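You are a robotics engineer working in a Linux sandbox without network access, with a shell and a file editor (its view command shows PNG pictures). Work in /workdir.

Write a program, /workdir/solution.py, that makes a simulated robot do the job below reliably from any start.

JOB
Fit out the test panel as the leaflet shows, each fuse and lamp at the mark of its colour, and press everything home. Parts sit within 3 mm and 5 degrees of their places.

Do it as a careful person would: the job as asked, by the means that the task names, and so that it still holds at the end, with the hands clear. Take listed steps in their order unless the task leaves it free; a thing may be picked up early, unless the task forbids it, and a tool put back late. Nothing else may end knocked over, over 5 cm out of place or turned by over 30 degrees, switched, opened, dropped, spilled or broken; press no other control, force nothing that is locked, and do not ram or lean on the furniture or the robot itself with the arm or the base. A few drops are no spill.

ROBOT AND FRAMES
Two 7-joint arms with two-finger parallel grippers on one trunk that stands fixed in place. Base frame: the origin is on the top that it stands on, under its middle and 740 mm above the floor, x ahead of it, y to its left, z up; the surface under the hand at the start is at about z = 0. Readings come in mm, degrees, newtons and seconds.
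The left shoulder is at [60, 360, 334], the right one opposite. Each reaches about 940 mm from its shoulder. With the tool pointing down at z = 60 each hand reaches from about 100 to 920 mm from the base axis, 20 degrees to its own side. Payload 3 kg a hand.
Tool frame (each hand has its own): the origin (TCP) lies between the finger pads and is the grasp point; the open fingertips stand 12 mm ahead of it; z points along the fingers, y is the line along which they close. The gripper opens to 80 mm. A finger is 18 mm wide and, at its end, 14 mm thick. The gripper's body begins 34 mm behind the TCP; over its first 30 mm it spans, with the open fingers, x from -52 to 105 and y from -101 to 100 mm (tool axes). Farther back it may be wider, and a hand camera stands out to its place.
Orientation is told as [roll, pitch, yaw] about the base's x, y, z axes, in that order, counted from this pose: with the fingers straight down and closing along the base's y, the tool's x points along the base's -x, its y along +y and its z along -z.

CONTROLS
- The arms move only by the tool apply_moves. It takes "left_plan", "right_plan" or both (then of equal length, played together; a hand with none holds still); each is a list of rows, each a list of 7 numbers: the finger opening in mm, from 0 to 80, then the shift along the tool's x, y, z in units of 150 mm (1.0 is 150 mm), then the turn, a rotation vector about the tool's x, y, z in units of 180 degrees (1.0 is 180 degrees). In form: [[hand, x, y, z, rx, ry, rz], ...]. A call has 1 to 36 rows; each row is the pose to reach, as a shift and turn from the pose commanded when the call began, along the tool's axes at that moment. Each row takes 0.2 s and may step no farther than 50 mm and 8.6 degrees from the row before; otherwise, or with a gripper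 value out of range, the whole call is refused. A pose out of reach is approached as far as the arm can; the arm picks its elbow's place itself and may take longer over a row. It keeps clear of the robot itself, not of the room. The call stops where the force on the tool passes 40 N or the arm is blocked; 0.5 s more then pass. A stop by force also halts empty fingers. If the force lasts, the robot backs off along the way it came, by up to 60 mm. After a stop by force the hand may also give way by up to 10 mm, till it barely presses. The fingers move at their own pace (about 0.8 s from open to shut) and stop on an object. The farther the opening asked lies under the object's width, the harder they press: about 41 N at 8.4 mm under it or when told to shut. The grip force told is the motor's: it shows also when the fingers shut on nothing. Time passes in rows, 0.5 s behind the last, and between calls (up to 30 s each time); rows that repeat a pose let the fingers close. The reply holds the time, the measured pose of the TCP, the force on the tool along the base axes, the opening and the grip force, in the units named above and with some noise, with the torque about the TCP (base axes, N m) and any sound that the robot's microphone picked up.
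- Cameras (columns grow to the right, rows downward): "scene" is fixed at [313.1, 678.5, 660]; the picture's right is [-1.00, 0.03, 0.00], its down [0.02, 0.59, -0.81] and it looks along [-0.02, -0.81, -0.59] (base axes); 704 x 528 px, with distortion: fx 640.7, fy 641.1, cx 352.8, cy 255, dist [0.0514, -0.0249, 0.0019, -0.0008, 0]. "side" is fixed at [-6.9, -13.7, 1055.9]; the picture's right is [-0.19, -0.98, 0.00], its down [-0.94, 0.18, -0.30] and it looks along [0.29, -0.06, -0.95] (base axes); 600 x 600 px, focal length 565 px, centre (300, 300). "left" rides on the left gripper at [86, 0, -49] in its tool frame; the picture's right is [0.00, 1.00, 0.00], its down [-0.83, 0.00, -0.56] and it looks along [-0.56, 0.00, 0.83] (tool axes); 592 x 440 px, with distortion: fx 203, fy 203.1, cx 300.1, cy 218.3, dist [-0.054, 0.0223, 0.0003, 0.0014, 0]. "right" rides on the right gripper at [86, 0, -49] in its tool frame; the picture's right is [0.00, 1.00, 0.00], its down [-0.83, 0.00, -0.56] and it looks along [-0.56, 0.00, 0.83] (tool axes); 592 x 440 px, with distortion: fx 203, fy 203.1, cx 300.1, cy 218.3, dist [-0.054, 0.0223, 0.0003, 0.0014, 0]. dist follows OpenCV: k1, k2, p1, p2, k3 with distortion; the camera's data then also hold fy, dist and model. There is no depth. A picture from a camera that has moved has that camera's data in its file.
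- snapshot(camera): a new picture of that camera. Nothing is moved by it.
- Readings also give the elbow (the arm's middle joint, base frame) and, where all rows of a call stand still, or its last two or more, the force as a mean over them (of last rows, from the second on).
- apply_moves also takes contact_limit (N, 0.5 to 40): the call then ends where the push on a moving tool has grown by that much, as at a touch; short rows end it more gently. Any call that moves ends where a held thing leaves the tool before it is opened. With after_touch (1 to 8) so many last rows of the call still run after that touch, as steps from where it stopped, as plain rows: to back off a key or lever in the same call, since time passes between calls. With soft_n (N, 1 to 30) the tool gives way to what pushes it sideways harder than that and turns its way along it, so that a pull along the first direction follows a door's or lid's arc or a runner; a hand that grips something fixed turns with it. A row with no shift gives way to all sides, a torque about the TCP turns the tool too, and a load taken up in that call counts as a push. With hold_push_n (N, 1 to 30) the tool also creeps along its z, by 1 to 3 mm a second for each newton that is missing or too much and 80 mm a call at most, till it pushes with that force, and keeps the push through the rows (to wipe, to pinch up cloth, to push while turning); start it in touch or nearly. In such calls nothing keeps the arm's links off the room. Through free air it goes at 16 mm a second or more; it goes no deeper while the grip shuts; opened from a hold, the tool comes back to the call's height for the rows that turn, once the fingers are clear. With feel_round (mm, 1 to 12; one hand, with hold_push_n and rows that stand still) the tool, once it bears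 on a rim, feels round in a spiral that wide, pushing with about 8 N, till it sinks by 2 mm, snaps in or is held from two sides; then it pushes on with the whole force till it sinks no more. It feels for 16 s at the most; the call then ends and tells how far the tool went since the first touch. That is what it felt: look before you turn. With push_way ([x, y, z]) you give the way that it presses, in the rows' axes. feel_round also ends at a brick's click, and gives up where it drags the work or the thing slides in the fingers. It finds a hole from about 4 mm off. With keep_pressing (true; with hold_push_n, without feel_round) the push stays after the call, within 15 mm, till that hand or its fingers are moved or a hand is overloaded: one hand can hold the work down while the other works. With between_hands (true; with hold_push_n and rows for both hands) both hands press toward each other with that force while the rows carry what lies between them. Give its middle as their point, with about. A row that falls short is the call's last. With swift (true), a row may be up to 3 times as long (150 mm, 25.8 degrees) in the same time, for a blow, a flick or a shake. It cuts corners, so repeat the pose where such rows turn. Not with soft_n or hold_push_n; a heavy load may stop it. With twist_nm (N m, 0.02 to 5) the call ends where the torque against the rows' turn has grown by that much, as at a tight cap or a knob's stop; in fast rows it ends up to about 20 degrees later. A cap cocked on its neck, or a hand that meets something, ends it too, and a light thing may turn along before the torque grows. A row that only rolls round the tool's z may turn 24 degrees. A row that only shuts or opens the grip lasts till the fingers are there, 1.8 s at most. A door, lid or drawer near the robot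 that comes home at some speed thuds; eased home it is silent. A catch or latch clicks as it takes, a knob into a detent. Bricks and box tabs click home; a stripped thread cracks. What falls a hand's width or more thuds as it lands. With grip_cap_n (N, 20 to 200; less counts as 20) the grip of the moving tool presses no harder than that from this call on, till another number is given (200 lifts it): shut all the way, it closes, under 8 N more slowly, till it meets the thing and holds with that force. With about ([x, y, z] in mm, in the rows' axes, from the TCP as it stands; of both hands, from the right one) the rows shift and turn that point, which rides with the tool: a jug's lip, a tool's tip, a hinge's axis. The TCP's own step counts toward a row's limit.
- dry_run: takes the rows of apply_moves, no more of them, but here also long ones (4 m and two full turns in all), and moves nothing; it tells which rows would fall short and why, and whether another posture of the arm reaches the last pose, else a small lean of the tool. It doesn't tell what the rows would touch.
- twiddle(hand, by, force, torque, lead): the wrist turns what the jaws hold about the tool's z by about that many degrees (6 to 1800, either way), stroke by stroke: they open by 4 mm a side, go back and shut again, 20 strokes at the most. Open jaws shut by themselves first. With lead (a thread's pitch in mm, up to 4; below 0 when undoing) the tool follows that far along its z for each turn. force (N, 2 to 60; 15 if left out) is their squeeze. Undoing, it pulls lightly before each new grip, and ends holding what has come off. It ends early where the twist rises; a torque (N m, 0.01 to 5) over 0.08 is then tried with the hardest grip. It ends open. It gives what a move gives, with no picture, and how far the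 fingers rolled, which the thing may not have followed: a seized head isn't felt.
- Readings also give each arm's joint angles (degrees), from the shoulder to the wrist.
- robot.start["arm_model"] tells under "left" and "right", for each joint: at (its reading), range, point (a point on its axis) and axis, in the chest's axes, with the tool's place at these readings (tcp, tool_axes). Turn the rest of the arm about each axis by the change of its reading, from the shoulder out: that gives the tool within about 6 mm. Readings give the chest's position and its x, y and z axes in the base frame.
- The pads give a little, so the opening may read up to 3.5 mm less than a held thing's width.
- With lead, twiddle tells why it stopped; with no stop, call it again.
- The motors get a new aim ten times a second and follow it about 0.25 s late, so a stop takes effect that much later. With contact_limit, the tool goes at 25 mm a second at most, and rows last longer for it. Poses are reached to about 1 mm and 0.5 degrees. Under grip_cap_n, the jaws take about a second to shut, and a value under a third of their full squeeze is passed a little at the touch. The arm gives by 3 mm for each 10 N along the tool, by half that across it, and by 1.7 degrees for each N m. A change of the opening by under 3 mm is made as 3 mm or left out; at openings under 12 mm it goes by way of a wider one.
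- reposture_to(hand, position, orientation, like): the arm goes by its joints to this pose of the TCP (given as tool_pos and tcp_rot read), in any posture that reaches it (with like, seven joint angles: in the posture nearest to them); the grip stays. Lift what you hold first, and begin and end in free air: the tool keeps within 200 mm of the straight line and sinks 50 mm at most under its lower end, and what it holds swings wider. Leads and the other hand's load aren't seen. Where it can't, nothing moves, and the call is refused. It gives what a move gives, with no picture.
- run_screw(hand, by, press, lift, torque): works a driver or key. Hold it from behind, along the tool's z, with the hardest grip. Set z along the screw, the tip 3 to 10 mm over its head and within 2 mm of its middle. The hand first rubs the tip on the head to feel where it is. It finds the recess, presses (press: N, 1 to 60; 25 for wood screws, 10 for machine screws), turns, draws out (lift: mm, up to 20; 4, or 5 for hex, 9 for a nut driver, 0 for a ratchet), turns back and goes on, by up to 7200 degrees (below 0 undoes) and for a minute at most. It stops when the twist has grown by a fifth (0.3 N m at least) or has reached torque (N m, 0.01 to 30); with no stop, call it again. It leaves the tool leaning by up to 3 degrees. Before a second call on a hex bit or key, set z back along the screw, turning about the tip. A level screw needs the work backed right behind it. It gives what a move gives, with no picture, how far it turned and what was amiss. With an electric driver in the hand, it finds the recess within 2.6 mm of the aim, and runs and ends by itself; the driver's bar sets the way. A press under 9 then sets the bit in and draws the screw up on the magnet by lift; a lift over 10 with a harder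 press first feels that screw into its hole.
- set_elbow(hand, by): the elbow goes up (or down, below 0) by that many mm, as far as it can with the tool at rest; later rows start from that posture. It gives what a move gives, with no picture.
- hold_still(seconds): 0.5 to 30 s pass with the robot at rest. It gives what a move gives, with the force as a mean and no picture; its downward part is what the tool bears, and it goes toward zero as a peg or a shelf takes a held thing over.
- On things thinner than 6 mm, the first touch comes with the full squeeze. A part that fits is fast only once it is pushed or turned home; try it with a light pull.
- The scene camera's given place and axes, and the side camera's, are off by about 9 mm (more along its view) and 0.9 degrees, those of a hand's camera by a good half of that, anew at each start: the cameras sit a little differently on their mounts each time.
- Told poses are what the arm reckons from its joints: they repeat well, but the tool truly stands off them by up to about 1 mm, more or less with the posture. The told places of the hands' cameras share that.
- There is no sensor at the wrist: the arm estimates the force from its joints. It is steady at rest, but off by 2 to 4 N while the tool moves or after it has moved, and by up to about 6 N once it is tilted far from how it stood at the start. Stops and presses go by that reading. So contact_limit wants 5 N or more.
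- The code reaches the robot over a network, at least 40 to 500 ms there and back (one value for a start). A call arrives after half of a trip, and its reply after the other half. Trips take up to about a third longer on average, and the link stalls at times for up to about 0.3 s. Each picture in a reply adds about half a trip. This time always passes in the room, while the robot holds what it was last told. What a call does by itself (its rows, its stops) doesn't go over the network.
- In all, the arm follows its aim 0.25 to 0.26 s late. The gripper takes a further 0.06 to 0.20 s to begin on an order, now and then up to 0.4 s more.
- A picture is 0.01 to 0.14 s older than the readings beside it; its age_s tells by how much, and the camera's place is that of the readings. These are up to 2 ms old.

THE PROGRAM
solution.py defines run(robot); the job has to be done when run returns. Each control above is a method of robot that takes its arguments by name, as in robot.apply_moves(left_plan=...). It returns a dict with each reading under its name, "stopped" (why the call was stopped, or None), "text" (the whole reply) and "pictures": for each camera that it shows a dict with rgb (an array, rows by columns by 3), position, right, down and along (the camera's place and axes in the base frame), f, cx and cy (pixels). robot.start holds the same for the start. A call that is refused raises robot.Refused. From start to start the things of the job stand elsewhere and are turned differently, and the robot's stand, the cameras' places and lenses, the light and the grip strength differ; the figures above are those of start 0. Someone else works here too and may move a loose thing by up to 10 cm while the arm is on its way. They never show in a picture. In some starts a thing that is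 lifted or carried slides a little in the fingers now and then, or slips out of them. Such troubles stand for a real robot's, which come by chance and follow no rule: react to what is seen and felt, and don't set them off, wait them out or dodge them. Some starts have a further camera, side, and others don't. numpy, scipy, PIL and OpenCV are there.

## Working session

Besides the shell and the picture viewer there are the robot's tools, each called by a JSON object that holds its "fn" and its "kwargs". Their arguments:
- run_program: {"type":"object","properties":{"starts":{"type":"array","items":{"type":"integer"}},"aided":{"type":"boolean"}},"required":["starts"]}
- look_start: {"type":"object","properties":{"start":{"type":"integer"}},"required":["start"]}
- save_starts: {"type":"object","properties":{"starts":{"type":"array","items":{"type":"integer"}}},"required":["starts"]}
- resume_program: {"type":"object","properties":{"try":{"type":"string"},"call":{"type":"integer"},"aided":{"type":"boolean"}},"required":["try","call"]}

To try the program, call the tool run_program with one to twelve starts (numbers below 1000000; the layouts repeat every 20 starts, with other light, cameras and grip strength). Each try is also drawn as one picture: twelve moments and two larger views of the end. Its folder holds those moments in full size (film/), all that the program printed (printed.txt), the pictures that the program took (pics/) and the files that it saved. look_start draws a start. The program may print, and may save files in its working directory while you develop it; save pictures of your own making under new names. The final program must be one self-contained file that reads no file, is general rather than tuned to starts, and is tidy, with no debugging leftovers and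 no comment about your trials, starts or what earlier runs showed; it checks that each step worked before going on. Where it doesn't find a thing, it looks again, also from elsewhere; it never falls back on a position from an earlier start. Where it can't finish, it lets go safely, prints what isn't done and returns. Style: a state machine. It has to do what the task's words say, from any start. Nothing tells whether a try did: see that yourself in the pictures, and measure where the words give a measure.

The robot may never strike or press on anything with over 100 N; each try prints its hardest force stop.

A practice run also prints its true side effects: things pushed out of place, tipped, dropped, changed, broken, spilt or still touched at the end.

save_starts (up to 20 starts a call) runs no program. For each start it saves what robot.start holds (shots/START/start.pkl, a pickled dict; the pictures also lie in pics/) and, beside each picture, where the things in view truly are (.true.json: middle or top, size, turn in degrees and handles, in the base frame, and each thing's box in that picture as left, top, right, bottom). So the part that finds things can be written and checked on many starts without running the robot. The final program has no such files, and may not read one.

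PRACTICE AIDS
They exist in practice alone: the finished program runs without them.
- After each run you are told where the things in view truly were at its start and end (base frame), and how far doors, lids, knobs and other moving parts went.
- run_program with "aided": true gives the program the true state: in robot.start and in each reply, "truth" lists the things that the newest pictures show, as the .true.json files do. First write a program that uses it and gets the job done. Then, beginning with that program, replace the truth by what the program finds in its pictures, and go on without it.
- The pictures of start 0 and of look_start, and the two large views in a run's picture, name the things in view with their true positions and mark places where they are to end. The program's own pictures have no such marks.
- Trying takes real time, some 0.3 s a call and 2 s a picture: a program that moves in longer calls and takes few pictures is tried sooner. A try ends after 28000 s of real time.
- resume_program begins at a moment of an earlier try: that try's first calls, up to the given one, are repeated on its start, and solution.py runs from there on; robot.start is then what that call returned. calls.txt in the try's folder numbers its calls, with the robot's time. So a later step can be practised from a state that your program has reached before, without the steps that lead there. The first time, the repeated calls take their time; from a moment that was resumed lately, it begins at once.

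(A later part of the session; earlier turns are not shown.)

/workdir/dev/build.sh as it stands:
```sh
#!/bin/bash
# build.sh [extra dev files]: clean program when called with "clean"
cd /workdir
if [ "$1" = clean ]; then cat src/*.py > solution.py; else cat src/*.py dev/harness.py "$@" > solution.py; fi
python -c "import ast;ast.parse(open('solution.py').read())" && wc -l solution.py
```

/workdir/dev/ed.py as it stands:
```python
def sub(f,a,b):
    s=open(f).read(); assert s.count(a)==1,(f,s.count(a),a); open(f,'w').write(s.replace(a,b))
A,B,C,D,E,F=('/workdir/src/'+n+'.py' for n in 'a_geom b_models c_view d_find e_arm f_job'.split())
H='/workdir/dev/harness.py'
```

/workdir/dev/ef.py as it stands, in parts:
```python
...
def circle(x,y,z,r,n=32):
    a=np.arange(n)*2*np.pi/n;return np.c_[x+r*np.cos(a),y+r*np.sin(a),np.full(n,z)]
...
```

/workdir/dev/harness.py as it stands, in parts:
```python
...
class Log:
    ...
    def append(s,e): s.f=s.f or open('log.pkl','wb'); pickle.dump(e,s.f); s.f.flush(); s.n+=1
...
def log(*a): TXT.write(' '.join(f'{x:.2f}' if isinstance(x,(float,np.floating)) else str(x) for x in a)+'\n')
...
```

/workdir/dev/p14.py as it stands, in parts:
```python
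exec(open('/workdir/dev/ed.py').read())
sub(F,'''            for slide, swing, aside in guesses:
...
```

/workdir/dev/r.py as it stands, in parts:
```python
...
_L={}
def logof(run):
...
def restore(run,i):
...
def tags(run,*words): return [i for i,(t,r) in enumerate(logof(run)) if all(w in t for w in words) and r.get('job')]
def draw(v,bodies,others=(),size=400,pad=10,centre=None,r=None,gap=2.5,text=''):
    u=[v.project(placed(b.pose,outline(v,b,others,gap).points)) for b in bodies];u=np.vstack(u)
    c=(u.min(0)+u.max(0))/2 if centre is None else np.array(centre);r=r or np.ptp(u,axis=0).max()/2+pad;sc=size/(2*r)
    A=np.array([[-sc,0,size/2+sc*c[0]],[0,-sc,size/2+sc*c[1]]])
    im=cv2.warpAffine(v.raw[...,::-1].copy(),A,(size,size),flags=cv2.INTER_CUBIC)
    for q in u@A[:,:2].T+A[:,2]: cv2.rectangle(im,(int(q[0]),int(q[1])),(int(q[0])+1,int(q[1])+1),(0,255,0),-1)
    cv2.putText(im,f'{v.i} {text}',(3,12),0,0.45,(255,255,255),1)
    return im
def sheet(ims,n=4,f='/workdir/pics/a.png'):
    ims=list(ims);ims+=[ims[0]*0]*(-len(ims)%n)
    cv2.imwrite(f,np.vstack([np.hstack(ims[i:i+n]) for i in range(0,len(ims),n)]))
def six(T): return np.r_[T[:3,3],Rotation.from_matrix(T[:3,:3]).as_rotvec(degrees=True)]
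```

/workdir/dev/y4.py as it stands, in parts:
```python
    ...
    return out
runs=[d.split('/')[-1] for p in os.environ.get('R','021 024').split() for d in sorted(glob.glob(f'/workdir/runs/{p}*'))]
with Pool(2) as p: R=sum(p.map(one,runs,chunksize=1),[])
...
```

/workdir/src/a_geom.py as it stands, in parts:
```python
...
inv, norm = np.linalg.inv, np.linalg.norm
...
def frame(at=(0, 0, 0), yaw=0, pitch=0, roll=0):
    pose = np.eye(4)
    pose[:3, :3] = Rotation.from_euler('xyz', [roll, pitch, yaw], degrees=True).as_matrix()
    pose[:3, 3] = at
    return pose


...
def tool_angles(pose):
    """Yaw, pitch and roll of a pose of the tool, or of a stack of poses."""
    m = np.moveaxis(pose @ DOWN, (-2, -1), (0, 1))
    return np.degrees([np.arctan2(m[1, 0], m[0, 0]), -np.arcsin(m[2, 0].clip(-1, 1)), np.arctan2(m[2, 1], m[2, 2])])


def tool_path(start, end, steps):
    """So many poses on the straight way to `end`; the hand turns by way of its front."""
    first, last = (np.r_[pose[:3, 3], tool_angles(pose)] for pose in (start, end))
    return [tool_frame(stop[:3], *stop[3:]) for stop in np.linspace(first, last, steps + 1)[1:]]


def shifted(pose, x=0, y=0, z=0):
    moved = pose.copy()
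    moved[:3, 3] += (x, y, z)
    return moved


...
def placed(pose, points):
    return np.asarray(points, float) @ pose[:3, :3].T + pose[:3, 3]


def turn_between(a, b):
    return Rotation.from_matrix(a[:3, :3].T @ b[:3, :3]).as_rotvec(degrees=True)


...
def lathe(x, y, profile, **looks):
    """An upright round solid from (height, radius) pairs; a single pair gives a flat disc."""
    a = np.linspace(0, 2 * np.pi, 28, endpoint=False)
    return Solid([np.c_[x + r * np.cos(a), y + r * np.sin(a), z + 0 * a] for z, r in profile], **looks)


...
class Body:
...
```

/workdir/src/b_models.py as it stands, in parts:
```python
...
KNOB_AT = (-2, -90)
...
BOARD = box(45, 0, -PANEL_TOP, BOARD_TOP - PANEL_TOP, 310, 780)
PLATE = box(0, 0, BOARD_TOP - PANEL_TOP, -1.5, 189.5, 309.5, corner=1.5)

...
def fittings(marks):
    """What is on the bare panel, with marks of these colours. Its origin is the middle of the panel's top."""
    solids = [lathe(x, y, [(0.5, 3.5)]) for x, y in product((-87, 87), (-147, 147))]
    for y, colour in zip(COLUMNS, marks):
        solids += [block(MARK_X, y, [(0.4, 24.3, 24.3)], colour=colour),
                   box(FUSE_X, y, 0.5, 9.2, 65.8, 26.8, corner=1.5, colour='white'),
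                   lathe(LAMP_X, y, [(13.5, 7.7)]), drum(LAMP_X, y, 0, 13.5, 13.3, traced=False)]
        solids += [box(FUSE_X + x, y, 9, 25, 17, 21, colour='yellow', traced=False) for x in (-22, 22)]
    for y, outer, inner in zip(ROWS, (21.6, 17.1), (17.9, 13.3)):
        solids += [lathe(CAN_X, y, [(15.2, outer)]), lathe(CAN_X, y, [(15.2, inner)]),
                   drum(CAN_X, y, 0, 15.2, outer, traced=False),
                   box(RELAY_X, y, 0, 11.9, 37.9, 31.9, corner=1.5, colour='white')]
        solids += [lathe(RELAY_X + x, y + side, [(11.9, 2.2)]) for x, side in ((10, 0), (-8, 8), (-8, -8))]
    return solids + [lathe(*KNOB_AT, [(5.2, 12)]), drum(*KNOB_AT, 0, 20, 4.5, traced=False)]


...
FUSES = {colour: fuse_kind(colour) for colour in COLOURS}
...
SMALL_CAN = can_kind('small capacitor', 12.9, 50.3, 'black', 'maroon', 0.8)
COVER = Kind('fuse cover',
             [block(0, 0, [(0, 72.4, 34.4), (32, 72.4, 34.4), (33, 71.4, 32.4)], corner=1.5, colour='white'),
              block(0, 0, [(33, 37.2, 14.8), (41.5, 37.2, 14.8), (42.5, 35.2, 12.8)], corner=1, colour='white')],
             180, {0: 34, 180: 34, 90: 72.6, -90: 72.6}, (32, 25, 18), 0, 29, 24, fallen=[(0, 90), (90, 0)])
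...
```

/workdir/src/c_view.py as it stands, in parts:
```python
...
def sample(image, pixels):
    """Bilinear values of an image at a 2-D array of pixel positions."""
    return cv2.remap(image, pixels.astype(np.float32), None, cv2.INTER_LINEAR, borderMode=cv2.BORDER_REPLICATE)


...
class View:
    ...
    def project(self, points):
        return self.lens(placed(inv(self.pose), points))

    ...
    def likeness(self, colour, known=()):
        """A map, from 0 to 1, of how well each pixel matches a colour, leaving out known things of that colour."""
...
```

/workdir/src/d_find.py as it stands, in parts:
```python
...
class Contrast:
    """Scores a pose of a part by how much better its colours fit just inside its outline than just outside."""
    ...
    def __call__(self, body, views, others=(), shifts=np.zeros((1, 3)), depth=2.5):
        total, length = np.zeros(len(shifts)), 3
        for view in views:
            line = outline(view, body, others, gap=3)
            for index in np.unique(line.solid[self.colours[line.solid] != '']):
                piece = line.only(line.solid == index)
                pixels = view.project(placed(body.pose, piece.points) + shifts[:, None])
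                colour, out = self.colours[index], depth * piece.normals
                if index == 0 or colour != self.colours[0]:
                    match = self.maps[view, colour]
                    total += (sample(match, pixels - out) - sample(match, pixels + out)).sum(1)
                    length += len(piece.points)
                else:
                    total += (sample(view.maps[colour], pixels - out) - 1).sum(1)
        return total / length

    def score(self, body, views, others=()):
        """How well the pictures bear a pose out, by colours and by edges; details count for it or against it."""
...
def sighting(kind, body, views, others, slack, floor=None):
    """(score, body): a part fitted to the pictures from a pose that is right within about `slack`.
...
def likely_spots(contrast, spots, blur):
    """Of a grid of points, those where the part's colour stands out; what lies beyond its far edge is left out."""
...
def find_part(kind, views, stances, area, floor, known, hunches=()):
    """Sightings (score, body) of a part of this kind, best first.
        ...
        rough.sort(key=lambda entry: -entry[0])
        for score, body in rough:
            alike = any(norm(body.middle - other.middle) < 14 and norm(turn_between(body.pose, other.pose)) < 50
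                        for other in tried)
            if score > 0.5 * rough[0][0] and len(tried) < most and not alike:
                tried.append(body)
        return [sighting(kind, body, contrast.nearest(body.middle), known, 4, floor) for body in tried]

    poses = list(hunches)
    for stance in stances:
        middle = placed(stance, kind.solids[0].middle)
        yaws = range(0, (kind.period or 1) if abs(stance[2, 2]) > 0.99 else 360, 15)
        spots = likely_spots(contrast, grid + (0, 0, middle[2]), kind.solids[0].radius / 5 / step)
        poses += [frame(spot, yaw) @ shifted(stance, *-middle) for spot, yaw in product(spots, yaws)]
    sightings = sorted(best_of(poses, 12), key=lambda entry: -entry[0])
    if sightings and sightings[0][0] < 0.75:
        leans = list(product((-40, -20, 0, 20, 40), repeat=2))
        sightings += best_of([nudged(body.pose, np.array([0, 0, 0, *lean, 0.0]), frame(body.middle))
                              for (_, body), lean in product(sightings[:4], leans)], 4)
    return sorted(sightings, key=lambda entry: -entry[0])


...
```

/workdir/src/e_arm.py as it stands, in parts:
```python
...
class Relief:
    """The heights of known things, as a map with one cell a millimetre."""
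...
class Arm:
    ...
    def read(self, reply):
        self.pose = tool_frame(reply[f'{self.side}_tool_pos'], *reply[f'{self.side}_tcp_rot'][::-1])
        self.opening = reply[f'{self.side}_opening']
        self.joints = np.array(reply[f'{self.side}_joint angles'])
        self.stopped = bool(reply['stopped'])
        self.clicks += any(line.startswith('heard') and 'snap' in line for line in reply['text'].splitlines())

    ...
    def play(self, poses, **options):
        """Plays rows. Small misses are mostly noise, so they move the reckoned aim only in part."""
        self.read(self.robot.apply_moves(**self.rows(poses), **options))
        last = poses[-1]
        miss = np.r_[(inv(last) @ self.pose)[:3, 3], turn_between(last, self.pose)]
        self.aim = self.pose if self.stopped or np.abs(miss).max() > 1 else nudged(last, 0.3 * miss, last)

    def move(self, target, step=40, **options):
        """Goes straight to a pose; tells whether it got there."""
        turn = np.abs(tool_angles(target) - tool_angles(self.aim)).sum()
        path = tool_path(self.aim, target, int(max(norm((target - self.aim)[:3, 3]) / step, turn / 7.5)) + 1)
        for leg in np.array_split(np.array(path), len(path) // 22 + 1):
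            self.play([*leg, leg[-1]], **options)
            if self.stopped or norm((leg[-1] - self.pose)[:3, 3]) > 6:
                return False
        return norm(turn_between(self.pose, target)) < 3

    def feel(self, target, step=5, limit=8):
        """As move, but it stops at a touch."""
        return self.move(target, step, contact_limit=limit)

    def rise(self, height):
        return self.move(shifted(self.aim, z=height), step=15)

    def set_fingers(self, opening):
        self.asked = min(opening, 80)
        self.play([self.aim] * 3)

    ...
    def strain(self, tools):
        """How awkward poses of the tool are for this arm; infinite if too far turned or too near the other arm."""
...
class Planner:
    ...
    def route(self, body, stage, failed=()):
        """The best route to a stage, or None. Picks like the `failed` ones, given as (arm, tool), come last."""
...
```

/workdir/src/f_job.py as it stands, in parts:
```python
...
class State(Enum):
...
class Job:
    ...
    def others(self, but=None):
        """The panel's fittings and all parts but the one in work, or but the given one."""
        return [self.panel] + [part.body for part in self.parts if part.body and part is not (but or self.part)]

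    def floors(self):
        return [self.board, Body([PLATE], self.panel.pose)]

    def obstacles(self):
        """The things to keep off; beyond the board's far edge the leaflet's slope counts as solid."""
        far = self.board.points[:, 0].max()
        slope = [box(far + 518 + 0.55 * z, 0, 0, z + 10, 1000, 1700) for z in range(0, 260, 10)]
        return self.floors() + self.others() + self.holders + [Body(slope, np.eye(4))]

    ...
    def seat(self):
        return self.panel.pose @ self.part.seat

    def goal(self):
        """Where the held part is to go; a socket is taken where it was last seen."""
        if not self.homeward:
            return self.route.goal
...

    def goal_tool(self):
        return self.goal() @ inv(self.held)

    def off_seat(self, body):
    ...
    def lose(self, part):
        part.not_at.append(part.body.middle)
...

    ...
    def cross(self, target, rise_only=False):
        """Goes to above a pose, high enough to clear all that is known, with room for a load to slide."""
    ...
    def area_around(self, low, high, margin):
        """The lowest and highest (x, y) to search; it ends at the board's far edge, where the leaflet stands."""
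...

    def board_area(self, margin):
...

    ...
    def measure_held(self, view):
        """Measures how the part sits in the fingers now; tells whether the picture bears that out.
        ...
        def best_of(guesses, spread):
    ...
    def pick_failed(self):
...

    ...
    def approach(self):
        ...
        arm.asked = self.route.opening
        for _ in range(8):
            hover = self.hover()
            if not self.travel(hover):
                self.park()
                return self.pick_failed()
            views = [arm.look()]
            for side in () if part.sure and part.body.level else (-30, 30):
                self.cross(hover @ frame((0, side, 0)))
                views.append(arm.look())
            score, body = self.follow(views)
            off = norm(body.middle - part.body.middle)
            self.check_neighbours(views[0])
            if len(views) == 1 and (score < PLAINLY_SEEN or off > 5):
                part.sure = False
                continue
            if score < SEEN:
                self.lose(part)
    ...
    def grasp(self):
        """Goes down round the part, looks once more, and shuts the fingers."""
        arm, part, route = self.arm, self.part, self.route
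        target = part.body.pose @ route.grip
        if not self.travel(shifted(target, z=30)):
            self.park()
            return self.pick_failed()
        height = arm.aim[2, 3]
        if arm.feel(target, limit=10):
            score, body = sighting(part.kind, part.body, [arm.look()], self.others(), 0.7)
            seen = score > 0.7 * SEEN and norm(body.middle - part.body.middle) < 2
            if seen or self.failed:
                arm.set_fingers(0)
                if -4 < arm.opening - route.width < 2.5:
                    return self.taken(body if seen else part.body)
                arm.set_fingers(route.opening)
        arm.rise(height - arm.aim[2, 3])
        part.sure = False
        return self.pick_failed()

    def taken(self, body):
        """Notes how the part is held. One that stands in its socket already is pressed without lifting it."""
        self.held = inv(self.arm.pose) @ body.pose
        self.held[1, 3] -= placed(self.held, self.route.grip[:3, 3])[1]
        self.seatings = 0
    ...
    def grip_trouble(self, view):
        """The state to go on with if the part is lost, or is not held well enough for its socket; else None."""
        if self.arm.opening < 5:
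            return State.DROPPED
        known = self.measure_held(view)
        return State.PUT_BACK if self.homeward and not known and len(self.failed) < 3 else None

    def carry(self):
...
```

View /workdir/pics/a.png

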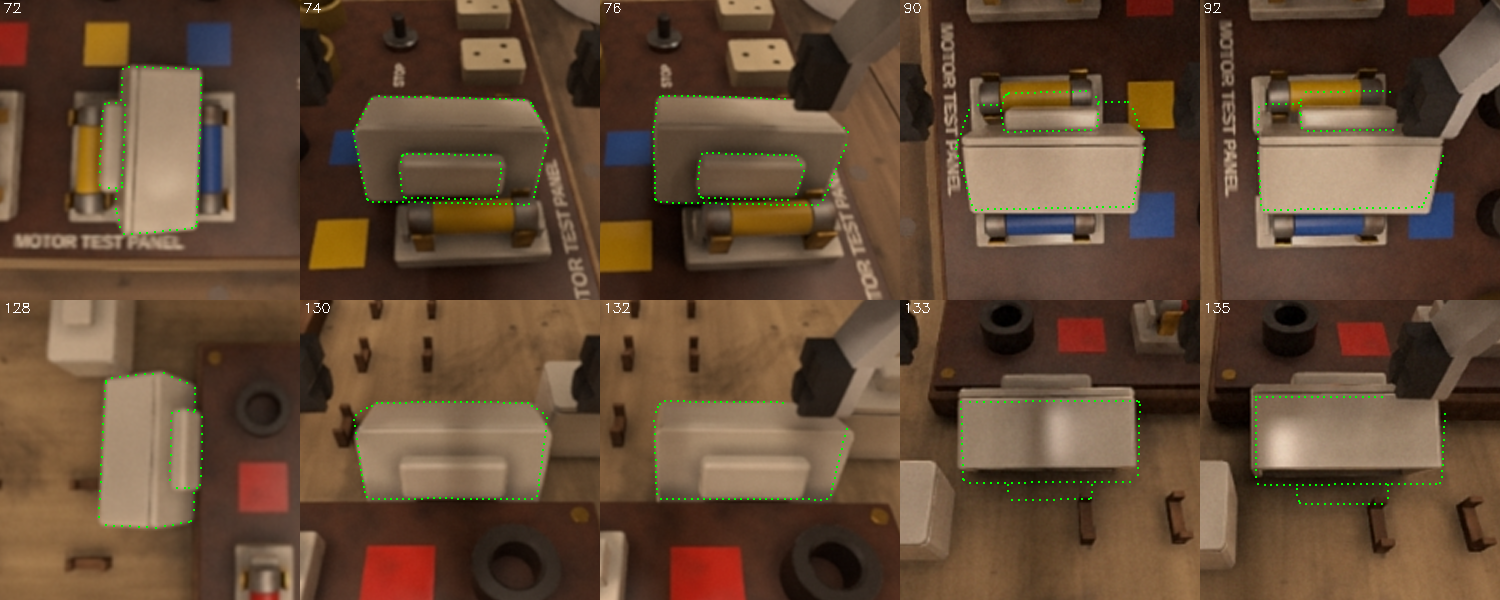

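```bash
cd /workdir && cat > dev/p15.py <<'EOF'
exec(open('/workdir/dev/ed.py').read())
sub(E,'''        turn = np.abs(tool_angles(target) - tool_angles(self.aim)).sum()
        path = tool_path(self.aim, target, int(max(norm((target - self.aim)[:3, 3]) / step, turn / 7.5)) + 1)
        for leg in np.array_split(np.array(path), len(path) // 22 + 1):
            self.play([*leg, leg[-1]], **options)
            if self.stopped or norm((leg[-1] - self.pose)[:3, 3]) > 6:
                return False
        return norm(turn_between(self.pose, target)) < 3
''','''        turn = np.abs(tool_angles(target) - tool_angles(self.aim)).sum()
        path = tool_path(self.aim, target, int(max(norm((target - self.aim)[:3, 3]) / step, turn / 7.5)) + 1)
        leg = path[:22]
        self.play([*leg, leg[-1]], **options)
        if self.stopped or norm((leg[-1] - self.pose)[:3, 3]) > 6 or norm(turn_between(self.pose, leg[-1])) > 3:
            return False
        return len(leg) == len(path) or self.move(target, step, **options)
''')
sub(F,'''    def goal_tool(self):
        return self.goal() @ inv(self.held)
''','''    def swung_too_far(self):
        return self.arm.strain(self.goal() @ inv(self.held)) == np.inf

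    def goal_tool(self):
        """The tool's pose with the part at its goal, or the planned one if the hand cannot be turned that far."""
        return self.goal() @ (self.route.grip if self.swung_too_far() else inv(self.held))
''')
sub(F,'''        known = self.measure_held(view)
        return State.PUT_BACK if self.homeward and not known and len(self.failed) < 3 else None
''','''        well_held = self.measure_held(view) and not self.swung_too_far()
        return State.PUT_BACK if self.homeward and not well_held and len(self.failed) < 3 else None
''')
sub(F,'''                if -4 < arm.opening - route.width < 2.5:
                    return self.taken(body if seen else part.body)
                arm.set_fingers(route.opening)
        arm.rise(height - arm.aim[2, 3])
        part.sure = False
        return self.pick_failed()
''','''                if -4 < arm.opening - route.width < 2.5:
                    return self.taken(body if seen else part.body)
                empty = arm.opening < 5
                arm.set_fingers(route.opening)
        arm.rise(height - arm.aim[2, 3])
        part.sure = False
        self.pick_failed()
        if empty:
            self.lose(part)
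        return State.PLAN
''')
sub(F,"        height = arm.aim[2, 3]\n        if arm.feel(target, limit=10):","        height, empty = arm.aim[2, 3], False\n        if arm.feel(target, limit=10):")
sub(F,'''                self.cross(hover @ frame((0, side, 0)))
''','''                self.cross(shifted(hover, *placed(frame(yaw=tool_angles(hover)[0]), (45, side, 0))))
''')
sub(B,'''    return solids + [lathe(*KNOB_AT''','''    return solids + [PLATE, lathe(*KNOB_AT''')
sub(B,"189.5, 309.5, corner=1.5)","189.5, 309.5, corner=1.5, traced=False)")
sub(B,'''"""What is on the bare panel, with marks''','''"""The bare panel and what is on it, with marks''')
sub(F,"        return self.floors() + self.others() + self.holders","        return [self.board] + self.others() + self.holders")
sub(F,'''"""The panel's fittings and all parts but''','''"""The panel and all parts but''')
EOF
python dev/p15.py; cat dev/z8.py; python dev/z8.py 028_start0 cover,search 0 3
```

```text
# replay a search: run tagwords...
exec(open('/workdir/dev/r.py').read())
def where(b): return f"({b.middle[0]:.0f},{b.middle[1]:.0f},{b.middle[2]:.0f} t{tilt_of(b.pose):.0f} h{heading(b.pose[:3,2 if 45<tilt_of(b.pose)<135 else 0]):.0f}{'' if b.level else '~'})"
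run=sys.argv[1]; idx=tags(run,*sys.argv[2].split(','))[int(sys.argv[3]):int(sys.argv[4])]
j,_=restore(run,idx[-1]); views=[restore(run,i)[1] for i in idx]
miss=[p for p in j.parts if not p.body]
_fp=find_part
def find_part(k,*a):
    r=_fp(k,*a); print(k.name,[(round(s,2),where(b)) for s,b in r[:3]]); return r
j.spot_missing(views,j.board_area(100),True); print([(p.kind.name,p.body and where(p.body)) for p in miss])
fuse cover [(np.float64(0.49), '(241,-95,57 t106 h-93~)'), (np.float64(0.32), '(241,-91,62 t85 h-91~)'), (0.27, '(98,-375,25 t90 h142~)')]
[('fuse cover', '(241,-95,57 t106 h-93~)')]
```

```bash
cd /workdir && cat > dev/z13.py <<'EOF'
exec(open('/workdir/dev/r.py').read())
run='028_start0'; idx=tags(run,'cover','search')[:3]
j,_=restore(run,idx[-1]); views=[restore(run,i)[1] for i in idx]
known=[j.panel]+[p.body for p in j.parts if p.body]
S=find_part(COVER,views,COVER.stances,j.board_area(100),Relief(j.floors()).under,known)
b=S[0][1]; print(S[0][0],six(b.pose))
c=Contrast(COVER.solids,views,known)
ims=[draw(v,[b],known,size=300,pad=25,gap=4) for v in views]
for v in views[:2]:
    v.raw=cv2.cvtColor((v.likeness('white',known)*255).astype(np.uint8),cv2.COLOR_GRAY2RGB); ims.append(draw(v,[b],known,size=300,pad=25,gap=4))
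print(c(b,views,known),c.score(b,views,known))
sheet(ims,5)
EOF
python dev/z13.py
```

```text
0.48794459533712703 [241.52 -74.62  62.54 106.03   1.19  -4.68]
[0.43] 0.547944595337127
```

View /workdir/pics/a.png

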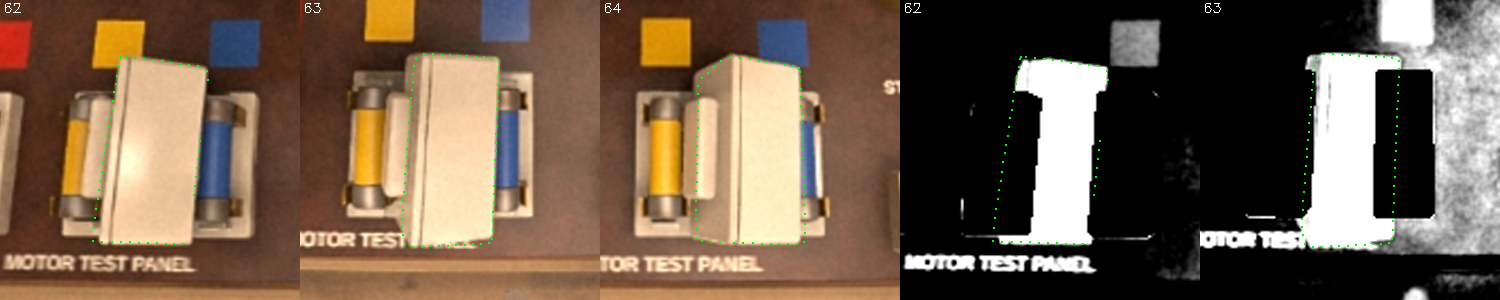

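```bash
cd /workdir && cat > dev/y5.py <<'EOF'
# search regression: first three pictures of each search after a drop; the reference is the pose at the next lift
exec(open('/workdir/dev/r.py').read())
from multiprocessing import Pool
import os
KINDS=sys.argv[1].split(',') if len(sys.argv)>1 else ['']
EXTRA={('028_start0',62):(241,-87,60),('028_start14',71):(248,-85,61),('028_start14',127):(318,55,35)}
def one(run):
    out=[]; L=logof(run); T=[t for t,_ in L]
    for i in range(1,len(L)-3):
        if T[i].endswith('search') and not T[i-1].endswith('search') and T[i+2].endswith('search'):
            j,_=restore(run,i); p=j.part
            if p.body is not None or not any(w in p.kind.name for w in KINDS): continue
            ref=EXTRA.get((run,i))
            if ref is None:
                k=next((k for k in range(i+3,len(L)) if not T[k].endswith('search')),None)
                n=next((n for n in range(k or len(L),len(L)) if T[n].split()[-1] in('lift','search','verify')),None)
                if n is None or T[n].endswith('search') or L[n][1]['job']['part']!=L[i][1]['job']['part'] or n-k>8: continue
                ref=restore(run,n-1)[0].part.body.middle
            views=[restore(run,m)[1] for m in (i,i+1,i+2)]
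            near=views[1].tool[:3,3]-(90,0,0)
            if norm((near-ref)[:2])>130: continue
            known=[j.panel]+[q.body for q in j.parts if q.body]
            S=find_part(p.kind,views,p.kind.stances,j.area_around(near,near,170),Relief(j.floors()).under,known,[j.seat()])
            S=[(s,b) for s,b in S if all(norm(b.middle-o.body.middle)>18 or p.kind is COVER and o.kind in FUSES.values() for o in j.parts if o.body)]
            good=max([s for s,b in S if norm(b.middle-ref)<18]+[0]); bad=max([s for s,b in S if norm(b.middle-ref)>30]+[0])
            out.append((p.kind.name,good,bad,f"{run.replace('_start',':')}/{i}"))
    _L.clear(); return out
runs=[d.split('/')[-1] for p in os.environ.get('R','028 027_start47 027_start56 025_start46 024_start36 020').split() for d in sorted(glob.glob(f'/workdir/runs/{p}*'))]
with Pool(2) as p: R=sum(p.map(one,runs,chunksize=1),[])
for name in sorted({n.split()[-1] if 'cap' not in n else n for n,*_ in R}):
    Q=[r for r in R if r[0].endswith(name)]
    print(name,len(Q),'good',' '.join(f'{g:.2f}@{w}' for _,g,b,w in sorted(Q,key=lambda r:r[1])[:4]),'| false',' '.join(f'{b:.2f}@{w}' for _,g,b,w in sorted(Q,key=lambda r:-r[2])[:3]))
EOF
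grep -n "pic" runs/028_start14/log.txt | head -0; python - <<'EOF'
exec(open('/workdir/dev/r.py').read())
print(tags('028_start14','cover','search')[:3],tags('028_start14','cover','search')[-60:][:0],[i for i in tags('028_start14','cover','search') if 120<i<131])
EOF
time python dev/y5.py
```

```text
[71, 72, 73] [] [121, 122, 127, 128, 129]
big capacitor 6 good 0.48@020:12/167 0.55@027:47/82 0.55@028:21/231 0.57@028:31/221 | false 0.31@028:0/253 0.30@020:12/167 0.22@028:9/198
cover 22 good 0.00@028:14/178 0.50@028:0/62 0.52@028:14/71 0.71@028:9/102 | false 0.89@028:14/178 0.73@028:9/81 0.39@028:21/73
fuse 22 good 0.78@028:9/21 0.79@020:2/22 0.80@028:31/20 0.80@028:14/20 | false 0.21@028:31/35 0.00@028:0/22 0.00@028:0/33
knob 7 good 0.86@028:14/357 0.88@020:2/279 0.90@020:12/183 0.92@028:31/235 | false 0.00@028:0/267 0.00@028:14/357 0.00@028:21/245
lamp 20 good 0.74@028:14/280 0.77@020:2/187 0.77@028:0/225 0.78@028:31/136 | false 0.39@020:12/131 0.00@028:0/211 0.00@028:0/225
relay 17 good 0.65@020:2/296 0.77@020:12/228 0.79@020:2/321 0.81@028:0/302 | false 0.00@028:0/282 0.00@028:0/302 0.00@028:14/368
small capacitor 6 good 0.62@020:12/150 0.70@028:0/239 0.76@028:47/206 0.77@028:14/312 | false 0.69@028:0/239 0.49@020:12/150 0.47@028:9/184
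real	3m59.339s
user	7m43.008s
sys	0m1.912s
```

```bash
cd /workdir && cat > dev/p16.py <<'EOF'
exec(open('/workdir/dev/ed.py').read())
sub(D,'''        total, length = np.zeros(len(shifts)), 3
''','''        """A score for each shift of the body. Stretches in front of known things of its colour tell nothing."""
        total, untold, length = *np.zeros((2, len(shifts))), 3
''')
sub(D,'''                if index == 0 or colour != self.colours[0]:
                    match = self.maps[view, colour]
                    total += (sample(match, pixels - out) - sample(match, pixels + out)).sum(1)
                    length += len(piece.points)
                else:
                    total += (sample(view.maps[colour], pixels - out) - 1).sum(1)
        return total / length
''','''                coloured = sample(view.maps[colour], pixels - out).sum(1)
                if index == 0 or colour != self.colours[0]:
                    inside, outside = (sample(self.maps[view, colour], pixels + way).sum(1) for way in (-out, out))
                    total += inside - outside
                    untold += coloured - inside
                    length += len(piece.points)
                else:
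                    total += coloured - len(piece.points)
        return total / np.maximum(length - untold, 0.6 * length)
''')
EOF
python dev/p16.py; python dev/y5.py cover,cap; python dev/z8.py 028_start21 small,search 0 3;  python dev/z8.py 028_start0 small,search 0 3; python dev/z8.py 028_start9 cover,search 3 6
```

```text
big capacitor 6 good 0.48@020:12/167 0.55@027:47/82 0.55@028:21/231 0.57@028:31/221 | false 0.31@028:0/253 0.30@020:12/167 0.22@028:9/198
cover 22 good 0.00@028:14/178 0.60@028:14/71 0.62@028:0/62 0.71@028:9/102 | false 0.89@028:14/178 0.73@028:9/81 0.39@028:21/73
small capacitor 6 good 0.62@020:12/150 0.70@028:0/239 0.76@028:47/206 0.77@028:14/312 | false 0.69@028:0/239 0.49@020:12/150 0.47@028:9/184
small capacitor [(0.65, '(499,-302,40 t109 h-75~)'), (0.62, '(499,-286,40 t90 h90~)'), (0.59, '(485,-303,24 t90 h-90~)')]
[('small capacitor', '(499,-302,40 t109 h-75~)')]
small capacitor [(np.float64(0.53), '(366,-261,22 t97 h-89~)'), (np.float64(0.51), '(366,-260,22 t98 h-88~)'), (0.49, '(334,-100,46 t90 h-9~)')]
[('small capacitor', '(366,-261,22 t97 h-89~)')]
fuse cover [(0.85, '(401,160,32 t0 h0)'), (0.73, '(300,322,17 t90 h58)'), (0.66, '(401,155,28 t90 h-90)')]
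[('fuse cover', '(401,160,32 t0 h0)')]
```

```bash
cd /workdir && cat > dev/z14.py <<'EOF'
exec(open('/workdir/dev/r.py').read())
run='028_start21'; idx=tags(run,'small','search')[:3]
j,_=restore(run,idx[-1]); views=[restore(run,i)[1] for i in idx]
known=[j.panel]+[p.body for p in j.parts if p.body]
fl=Relief(j.floors()).under
s,b=sighting(SMALL_CAN,Body(SMALL_CAN.solids,frame((303,-455,12))),views,known,4,fl); print(s,six(b.pose))
c=Contrast(SMALL_CAN.solids,views,known); print(c(b,views,known))
v=views[1]; a=v.raw[...,::-1]; m=cv2.cvtColor((v.likeness('black',known)*255).astype(np.uint8),cv2.COLOR_GRAY2BGR)
a=a.copy()
for q in v.project(np.array([[499,-302,40.],[303,-455,41]])): cv2.circle(a,tuple(q.astype(int).tolist()),4,(0,255,0),1)
cv2.imwrite('/workdir/pics/a.png',np.hstack([a,m]))
EOF
python dev/z14.py
```

```text
-0.03502461752669385 [ 302.04 -459.43   11.04   -0.      0.      0.28]
[-0.03]
```

View /workdir/pics/a.png

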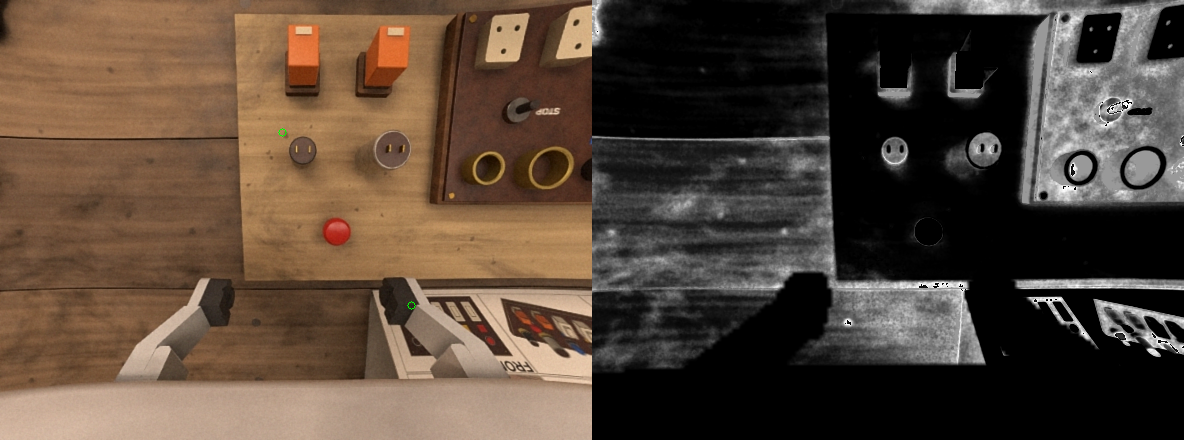

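```bash
cd /workdir && cat > dev/z14.py <<'EOF'
exec(open('/workdir/dev/r.py').read())
run='028_start21'; idx=tags(run,'small','search')[:3]
j,_=restore(run,idx[-1]); views=[restore(run,i)[1] for i in idx]
known=[j.panel]+[p.body for p in j.parts if p.body]
fl=Relief(j.floors()).under
s,b=sighting(SMALL_CAN,Body(SMALL_CAN.solids,frame((325,-435,12))),views,known,4,fl); print(s,six(b.pose))
c=Contrast(SMALL_CAN.solids,views,known); print([c(b,[v],known) for v in views],c.score(b,views,known))
for v in views:
    u=v.project(placed(b.pose,[(8,0,51),(-8,0,51),(0,0,51)])); x=sample(v.rgb,u[None])[0]; l=np.log(x/v.camera.white+0.04); med=np.median(np.log(v.rgb[...,1]/v.camera.white[1]+0.04))
    print('redness',l[:,0]-l[:,1],'warm',l[:,0]-l[:,2],'light',l[:,1]-med)
ims=[draw(v,[b],known,size=250,pad=8,gap=3) for v in views]
for col in ('black','maroon'):
  for v in views[:1]:
    v.raw=cv2.cvtColor((v.likeness(col,known)*255).astype(np.uint8),cv2.COLOR_GRAY2RGB); ims.append(draw(v,[b],known,size=250,pad=8,gap=3))
sheet(ims,5)
EOF
python dev/z14.py
```

```text
0.7345862486695859 [ 323.69 -435.11   11.04    0.     -0.     -0.  ]
[array([0.23]), array([0.24]), array([0.27])] 0.5876689989356687
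redness [0.13 0.12 0.12] warm [0.15 0.13 0.14] light [-0.29 -0.2  -0.25]
redness [0.14 0.15 0.14] warm [0.13 0.14 0.14] light [-0.23 -0.21 -0.23]
redness [0.15 0.14 0.16] warm [0.19 0.15 0.17] light [-0.37 -0.3  -0.4 ]
```

```bash
cd /workdir && cat > dev/p17.py <<'EOF'
exec(open('/workdir/dev/ed.py').read())
sub(D,'''    poses = list(hunches)
    for stance in stances:
        middle = placed(stance, kind.solids[0].middle)
        yaws = range(0, (kind.period or 1) if abs(stance[2, 2]) > 0.99 else 360, 15)
        spots = likely_spots(contrast, grid + (0, 0, middle[2]), kind.solids[0].radius / 5 / step)
        poses += [frame(spot, yaw) @ shifted(stance, *-middle) for spot, yaw in product(spots, yaws)]
    sightings = sorted(best_of(poses, 12), key=lambda entry: -entry[0])
''','''    def poses_in(stance):
        middle = placed(stance, kind.solids[0].middle)
        yaws = range(0, (kind.period or 1) if abs(stance[2, 2]) > 0.99 else 360, 15)
        spots = likely_spots(contrast, grid + (0, 0, middle[2]), kind.solids[0].radius / 5 / step)
        return [frame(spot, yaw) @ shifted(stance, *-middle) for spot, yaw in product(spots, yaws)]

    upright, *fallen = map(poses_in, stances)
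    groups = [upright, sum(fallen, [])] + [[pose] for pose in hunches]
    sightings = sorted((entry for poses in groups for entry in best_of(poses, 12)), key=lambda entry: -entry[0])
''')
EOF
python dev/p17.py; python dev/z8.py 028_start21 small,search 0 3;  python dev/z8.py 028_start0 small,search 0 3; python dev/z8.py 028_start9 small,search 0 3; python dev/z8.py 028_start9 small,search 3 6; python dev/z8.py 028_start0 cover,search 0 3
```

```text
small capacitor [(0.73, '(324,-435,44 t0 h0)'), (0.65, '(499,-302,40 t109 h-75~)'), (0.62, '(499,-286,40 t90 h90~)')]
[('small capacitor', '(324,-435,44 t0 h0)')]
small capacitor [(0.7, '(323,-436,44 t0 h-0)'), (np.float64(0.53), '(366,-261,22 t97 h-89~)'), (np.float64(0.51), '(366,-260,22 t98 h-88~)')]
[('small capacitor', '(323,-436,44 t0 h-0)')]
[]
small capacitor [(0.78, '(327,-405,44 t0 h0)'), (0.46, '(492,-364,13 t90 h-90)'), (0.45, '(493,-347,13 t90 h90)')]
[('small capacitor', '(327,-405,44 t0 h0)')]
fuse cover [(np.float64(0.61), '(241,-95,54 t109 h-92~)'), (np.float64(0.56), '(241,-89,65 t49 h88~)'), (np.float64(0.53), '(241,-91,61 t85 h89~)')]
[('fuse cover', '(241,-95,54 t109 h-92~)')]
```

```bash
cd /workdir && time R='025 027' python dev/y4.py sah 2>&1 | cut -c1-110 | grep -v -E "^helddiff (big|knob|small)"
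```

```text
approach big 78 med 0.77 0.56@027:54/79 0.57@025:36/77 0.58@027:53/83
approach cover 97 med 1.01 -0.39@025:46/59 -0.14@025:46/58 -0.08@025:46/60
approach fuse 76 med 0.86 0.61@027:49/31 0.62@027:49/34 0.68@027:49/35
approach knob 20 med 0.86 0.79@027:52/84 0.79@027:53/89 0.82@027:47/96
approach lamp 76 med 0.84 0.73@025:42/71 0.75@025:33/62 0.76@027:54/67
approach relay 63 med 0.9 0.48@027:47/115 0.48@027:56/115 0.56@027:56/114
approach small 20 med 0.84 0.76@025:46/110 0.76@027:48/71 0.76@027:53/75
false big 20 med -0.29 -0.37@027:53 -0.35@027:50 -0.34@027:51
false cover 20 med 0.0 0.0@025:31 0.0@025:33 0.0@025:36
false fuse 60 med -0.29 -0.35@027:53 -0.34@025:33 -0.34@027:53
false knob 20 med 0.0 -0.38@025:46 -0.33@027:55 -0.32@025:36
false lamp 60 med 0.0 -0.54@027:53 -0.52@025:43 -0.51@025:46
false relay 20 med 0.0 0.0@025:31 0.0@025:33 0.0@025:36
false small 20 med 0.0 0.0@025:31 0.0@025:33 0.0@025:36
grasp big 21 med 0.55 0.48@027:54/86 0.49@027:47/80 0.5@027:47/91
grasp cover 65 med 0.88 0.36@025:46/53 0.43@025:46/73 0.47@025:46/64
grasp fuse 61 med 0.82 0.59@027:49/38 0.66@027:49/45 0.7@025:40/30
grasp knob 20 med 0.98 0.89@025:41/90 0.92@027:53/90 0.93@025:42/92
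grasp lamp 60 med 0.92 0.86@025:33/70 0.86@027:48/66 0.87@025:40/72
grasp relay 44 med 0.94 0.75@027:47/128 0.76@025:42/98 0.78@027:47/103
grasp small 20 med 0.7 0.54@025:46/111 0.6@025:33/76 0.62@027:53/76
held big 60 med 0.8 0.61@027:53/85 0.63@027:53/86 0.65@025:31/87
held cover 182 med 0.67 0.46@025:46/74 0.55@025:42/56 0.55@025:46/65
held fuse 186 med 0.67 0.49@025:33/32 0.51@025:33/31 0.52@027:49/39
held knob 61 med 0.89 0.71@025:36/92 0.73@027:53/93 0.73@027:54/95
held lamp 181 med 0.85 0.68@025:33/58 0.68@027:50/61 0.7@025:45/57
held relay 120 med 0.82 0.68@027:47/120 0.7@027:56/111 0.71@025:36/104
held small 60 med 0.75 0.64@027:52/75 0.65@025:41/81 0.65@025:45/74
helddiff cover 122 med -0.0 -5.43@025:46/74 -0.0@025:31/38 -0.0@025:31/39
helddiff fuse 125 med -0.0 -4.3@027:49/26 -0.0@025:31/19 -0.0@025:31/20
helddiff lamp 121 med -0.0 -0.0@025:31/58 -0.0@025:31/59 -0.0@025:31/66
helddiff relay 81 med -0.0 -0.0@025:31/100 -0.0@025:31/105 -0.0@025:31/106
leaning big 10 med 1.0 1.0@025:31 1.0@025:33 1.0@025:43
leaning cover 4 med 1.0 1.0@025:31 1.0@025:41 1.0@025:42
leaning fuse 2 med 1.0 1.0@025:41 1.0@025:42
leaning lamp 7 med 1.0 1.0@025:31 1.0@025:33 1.0@025:41
survey big 20 med 0.63 0.57@027:52 0.58@027:53 0.58@027:54
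survey cover 60 med 0.81 0.7@025:31 0.7@027:53 0.71@025:33
survey fuse 60 med 0.81 0.68@025:33 0.74@025:33 0.74@025:43
survey knob 20 med 0.95 0.89@027:52 0.9@025:33 0.91@027:53
survey lamp 60 med 0.87 0.77@027:49 0.79@025:31 0.79@025:33
survey relay 40 med 0.77 0.67@027:52 0.69@025:41 0.72@025:46
survey small 20 med 0.87 0.72@027:52 0.73@027:53 0.76@025:40
real	6m53.113s
user	13m27.702s
sys	0m1.668s
```

```bash
cd /workdir && dev/build.sh && rm -rf runs/017* runs/019* && df -h /workdir | tail -1
```

```text
1785 solution.py
/dev/vda        252G   13G   69G  16% /
```

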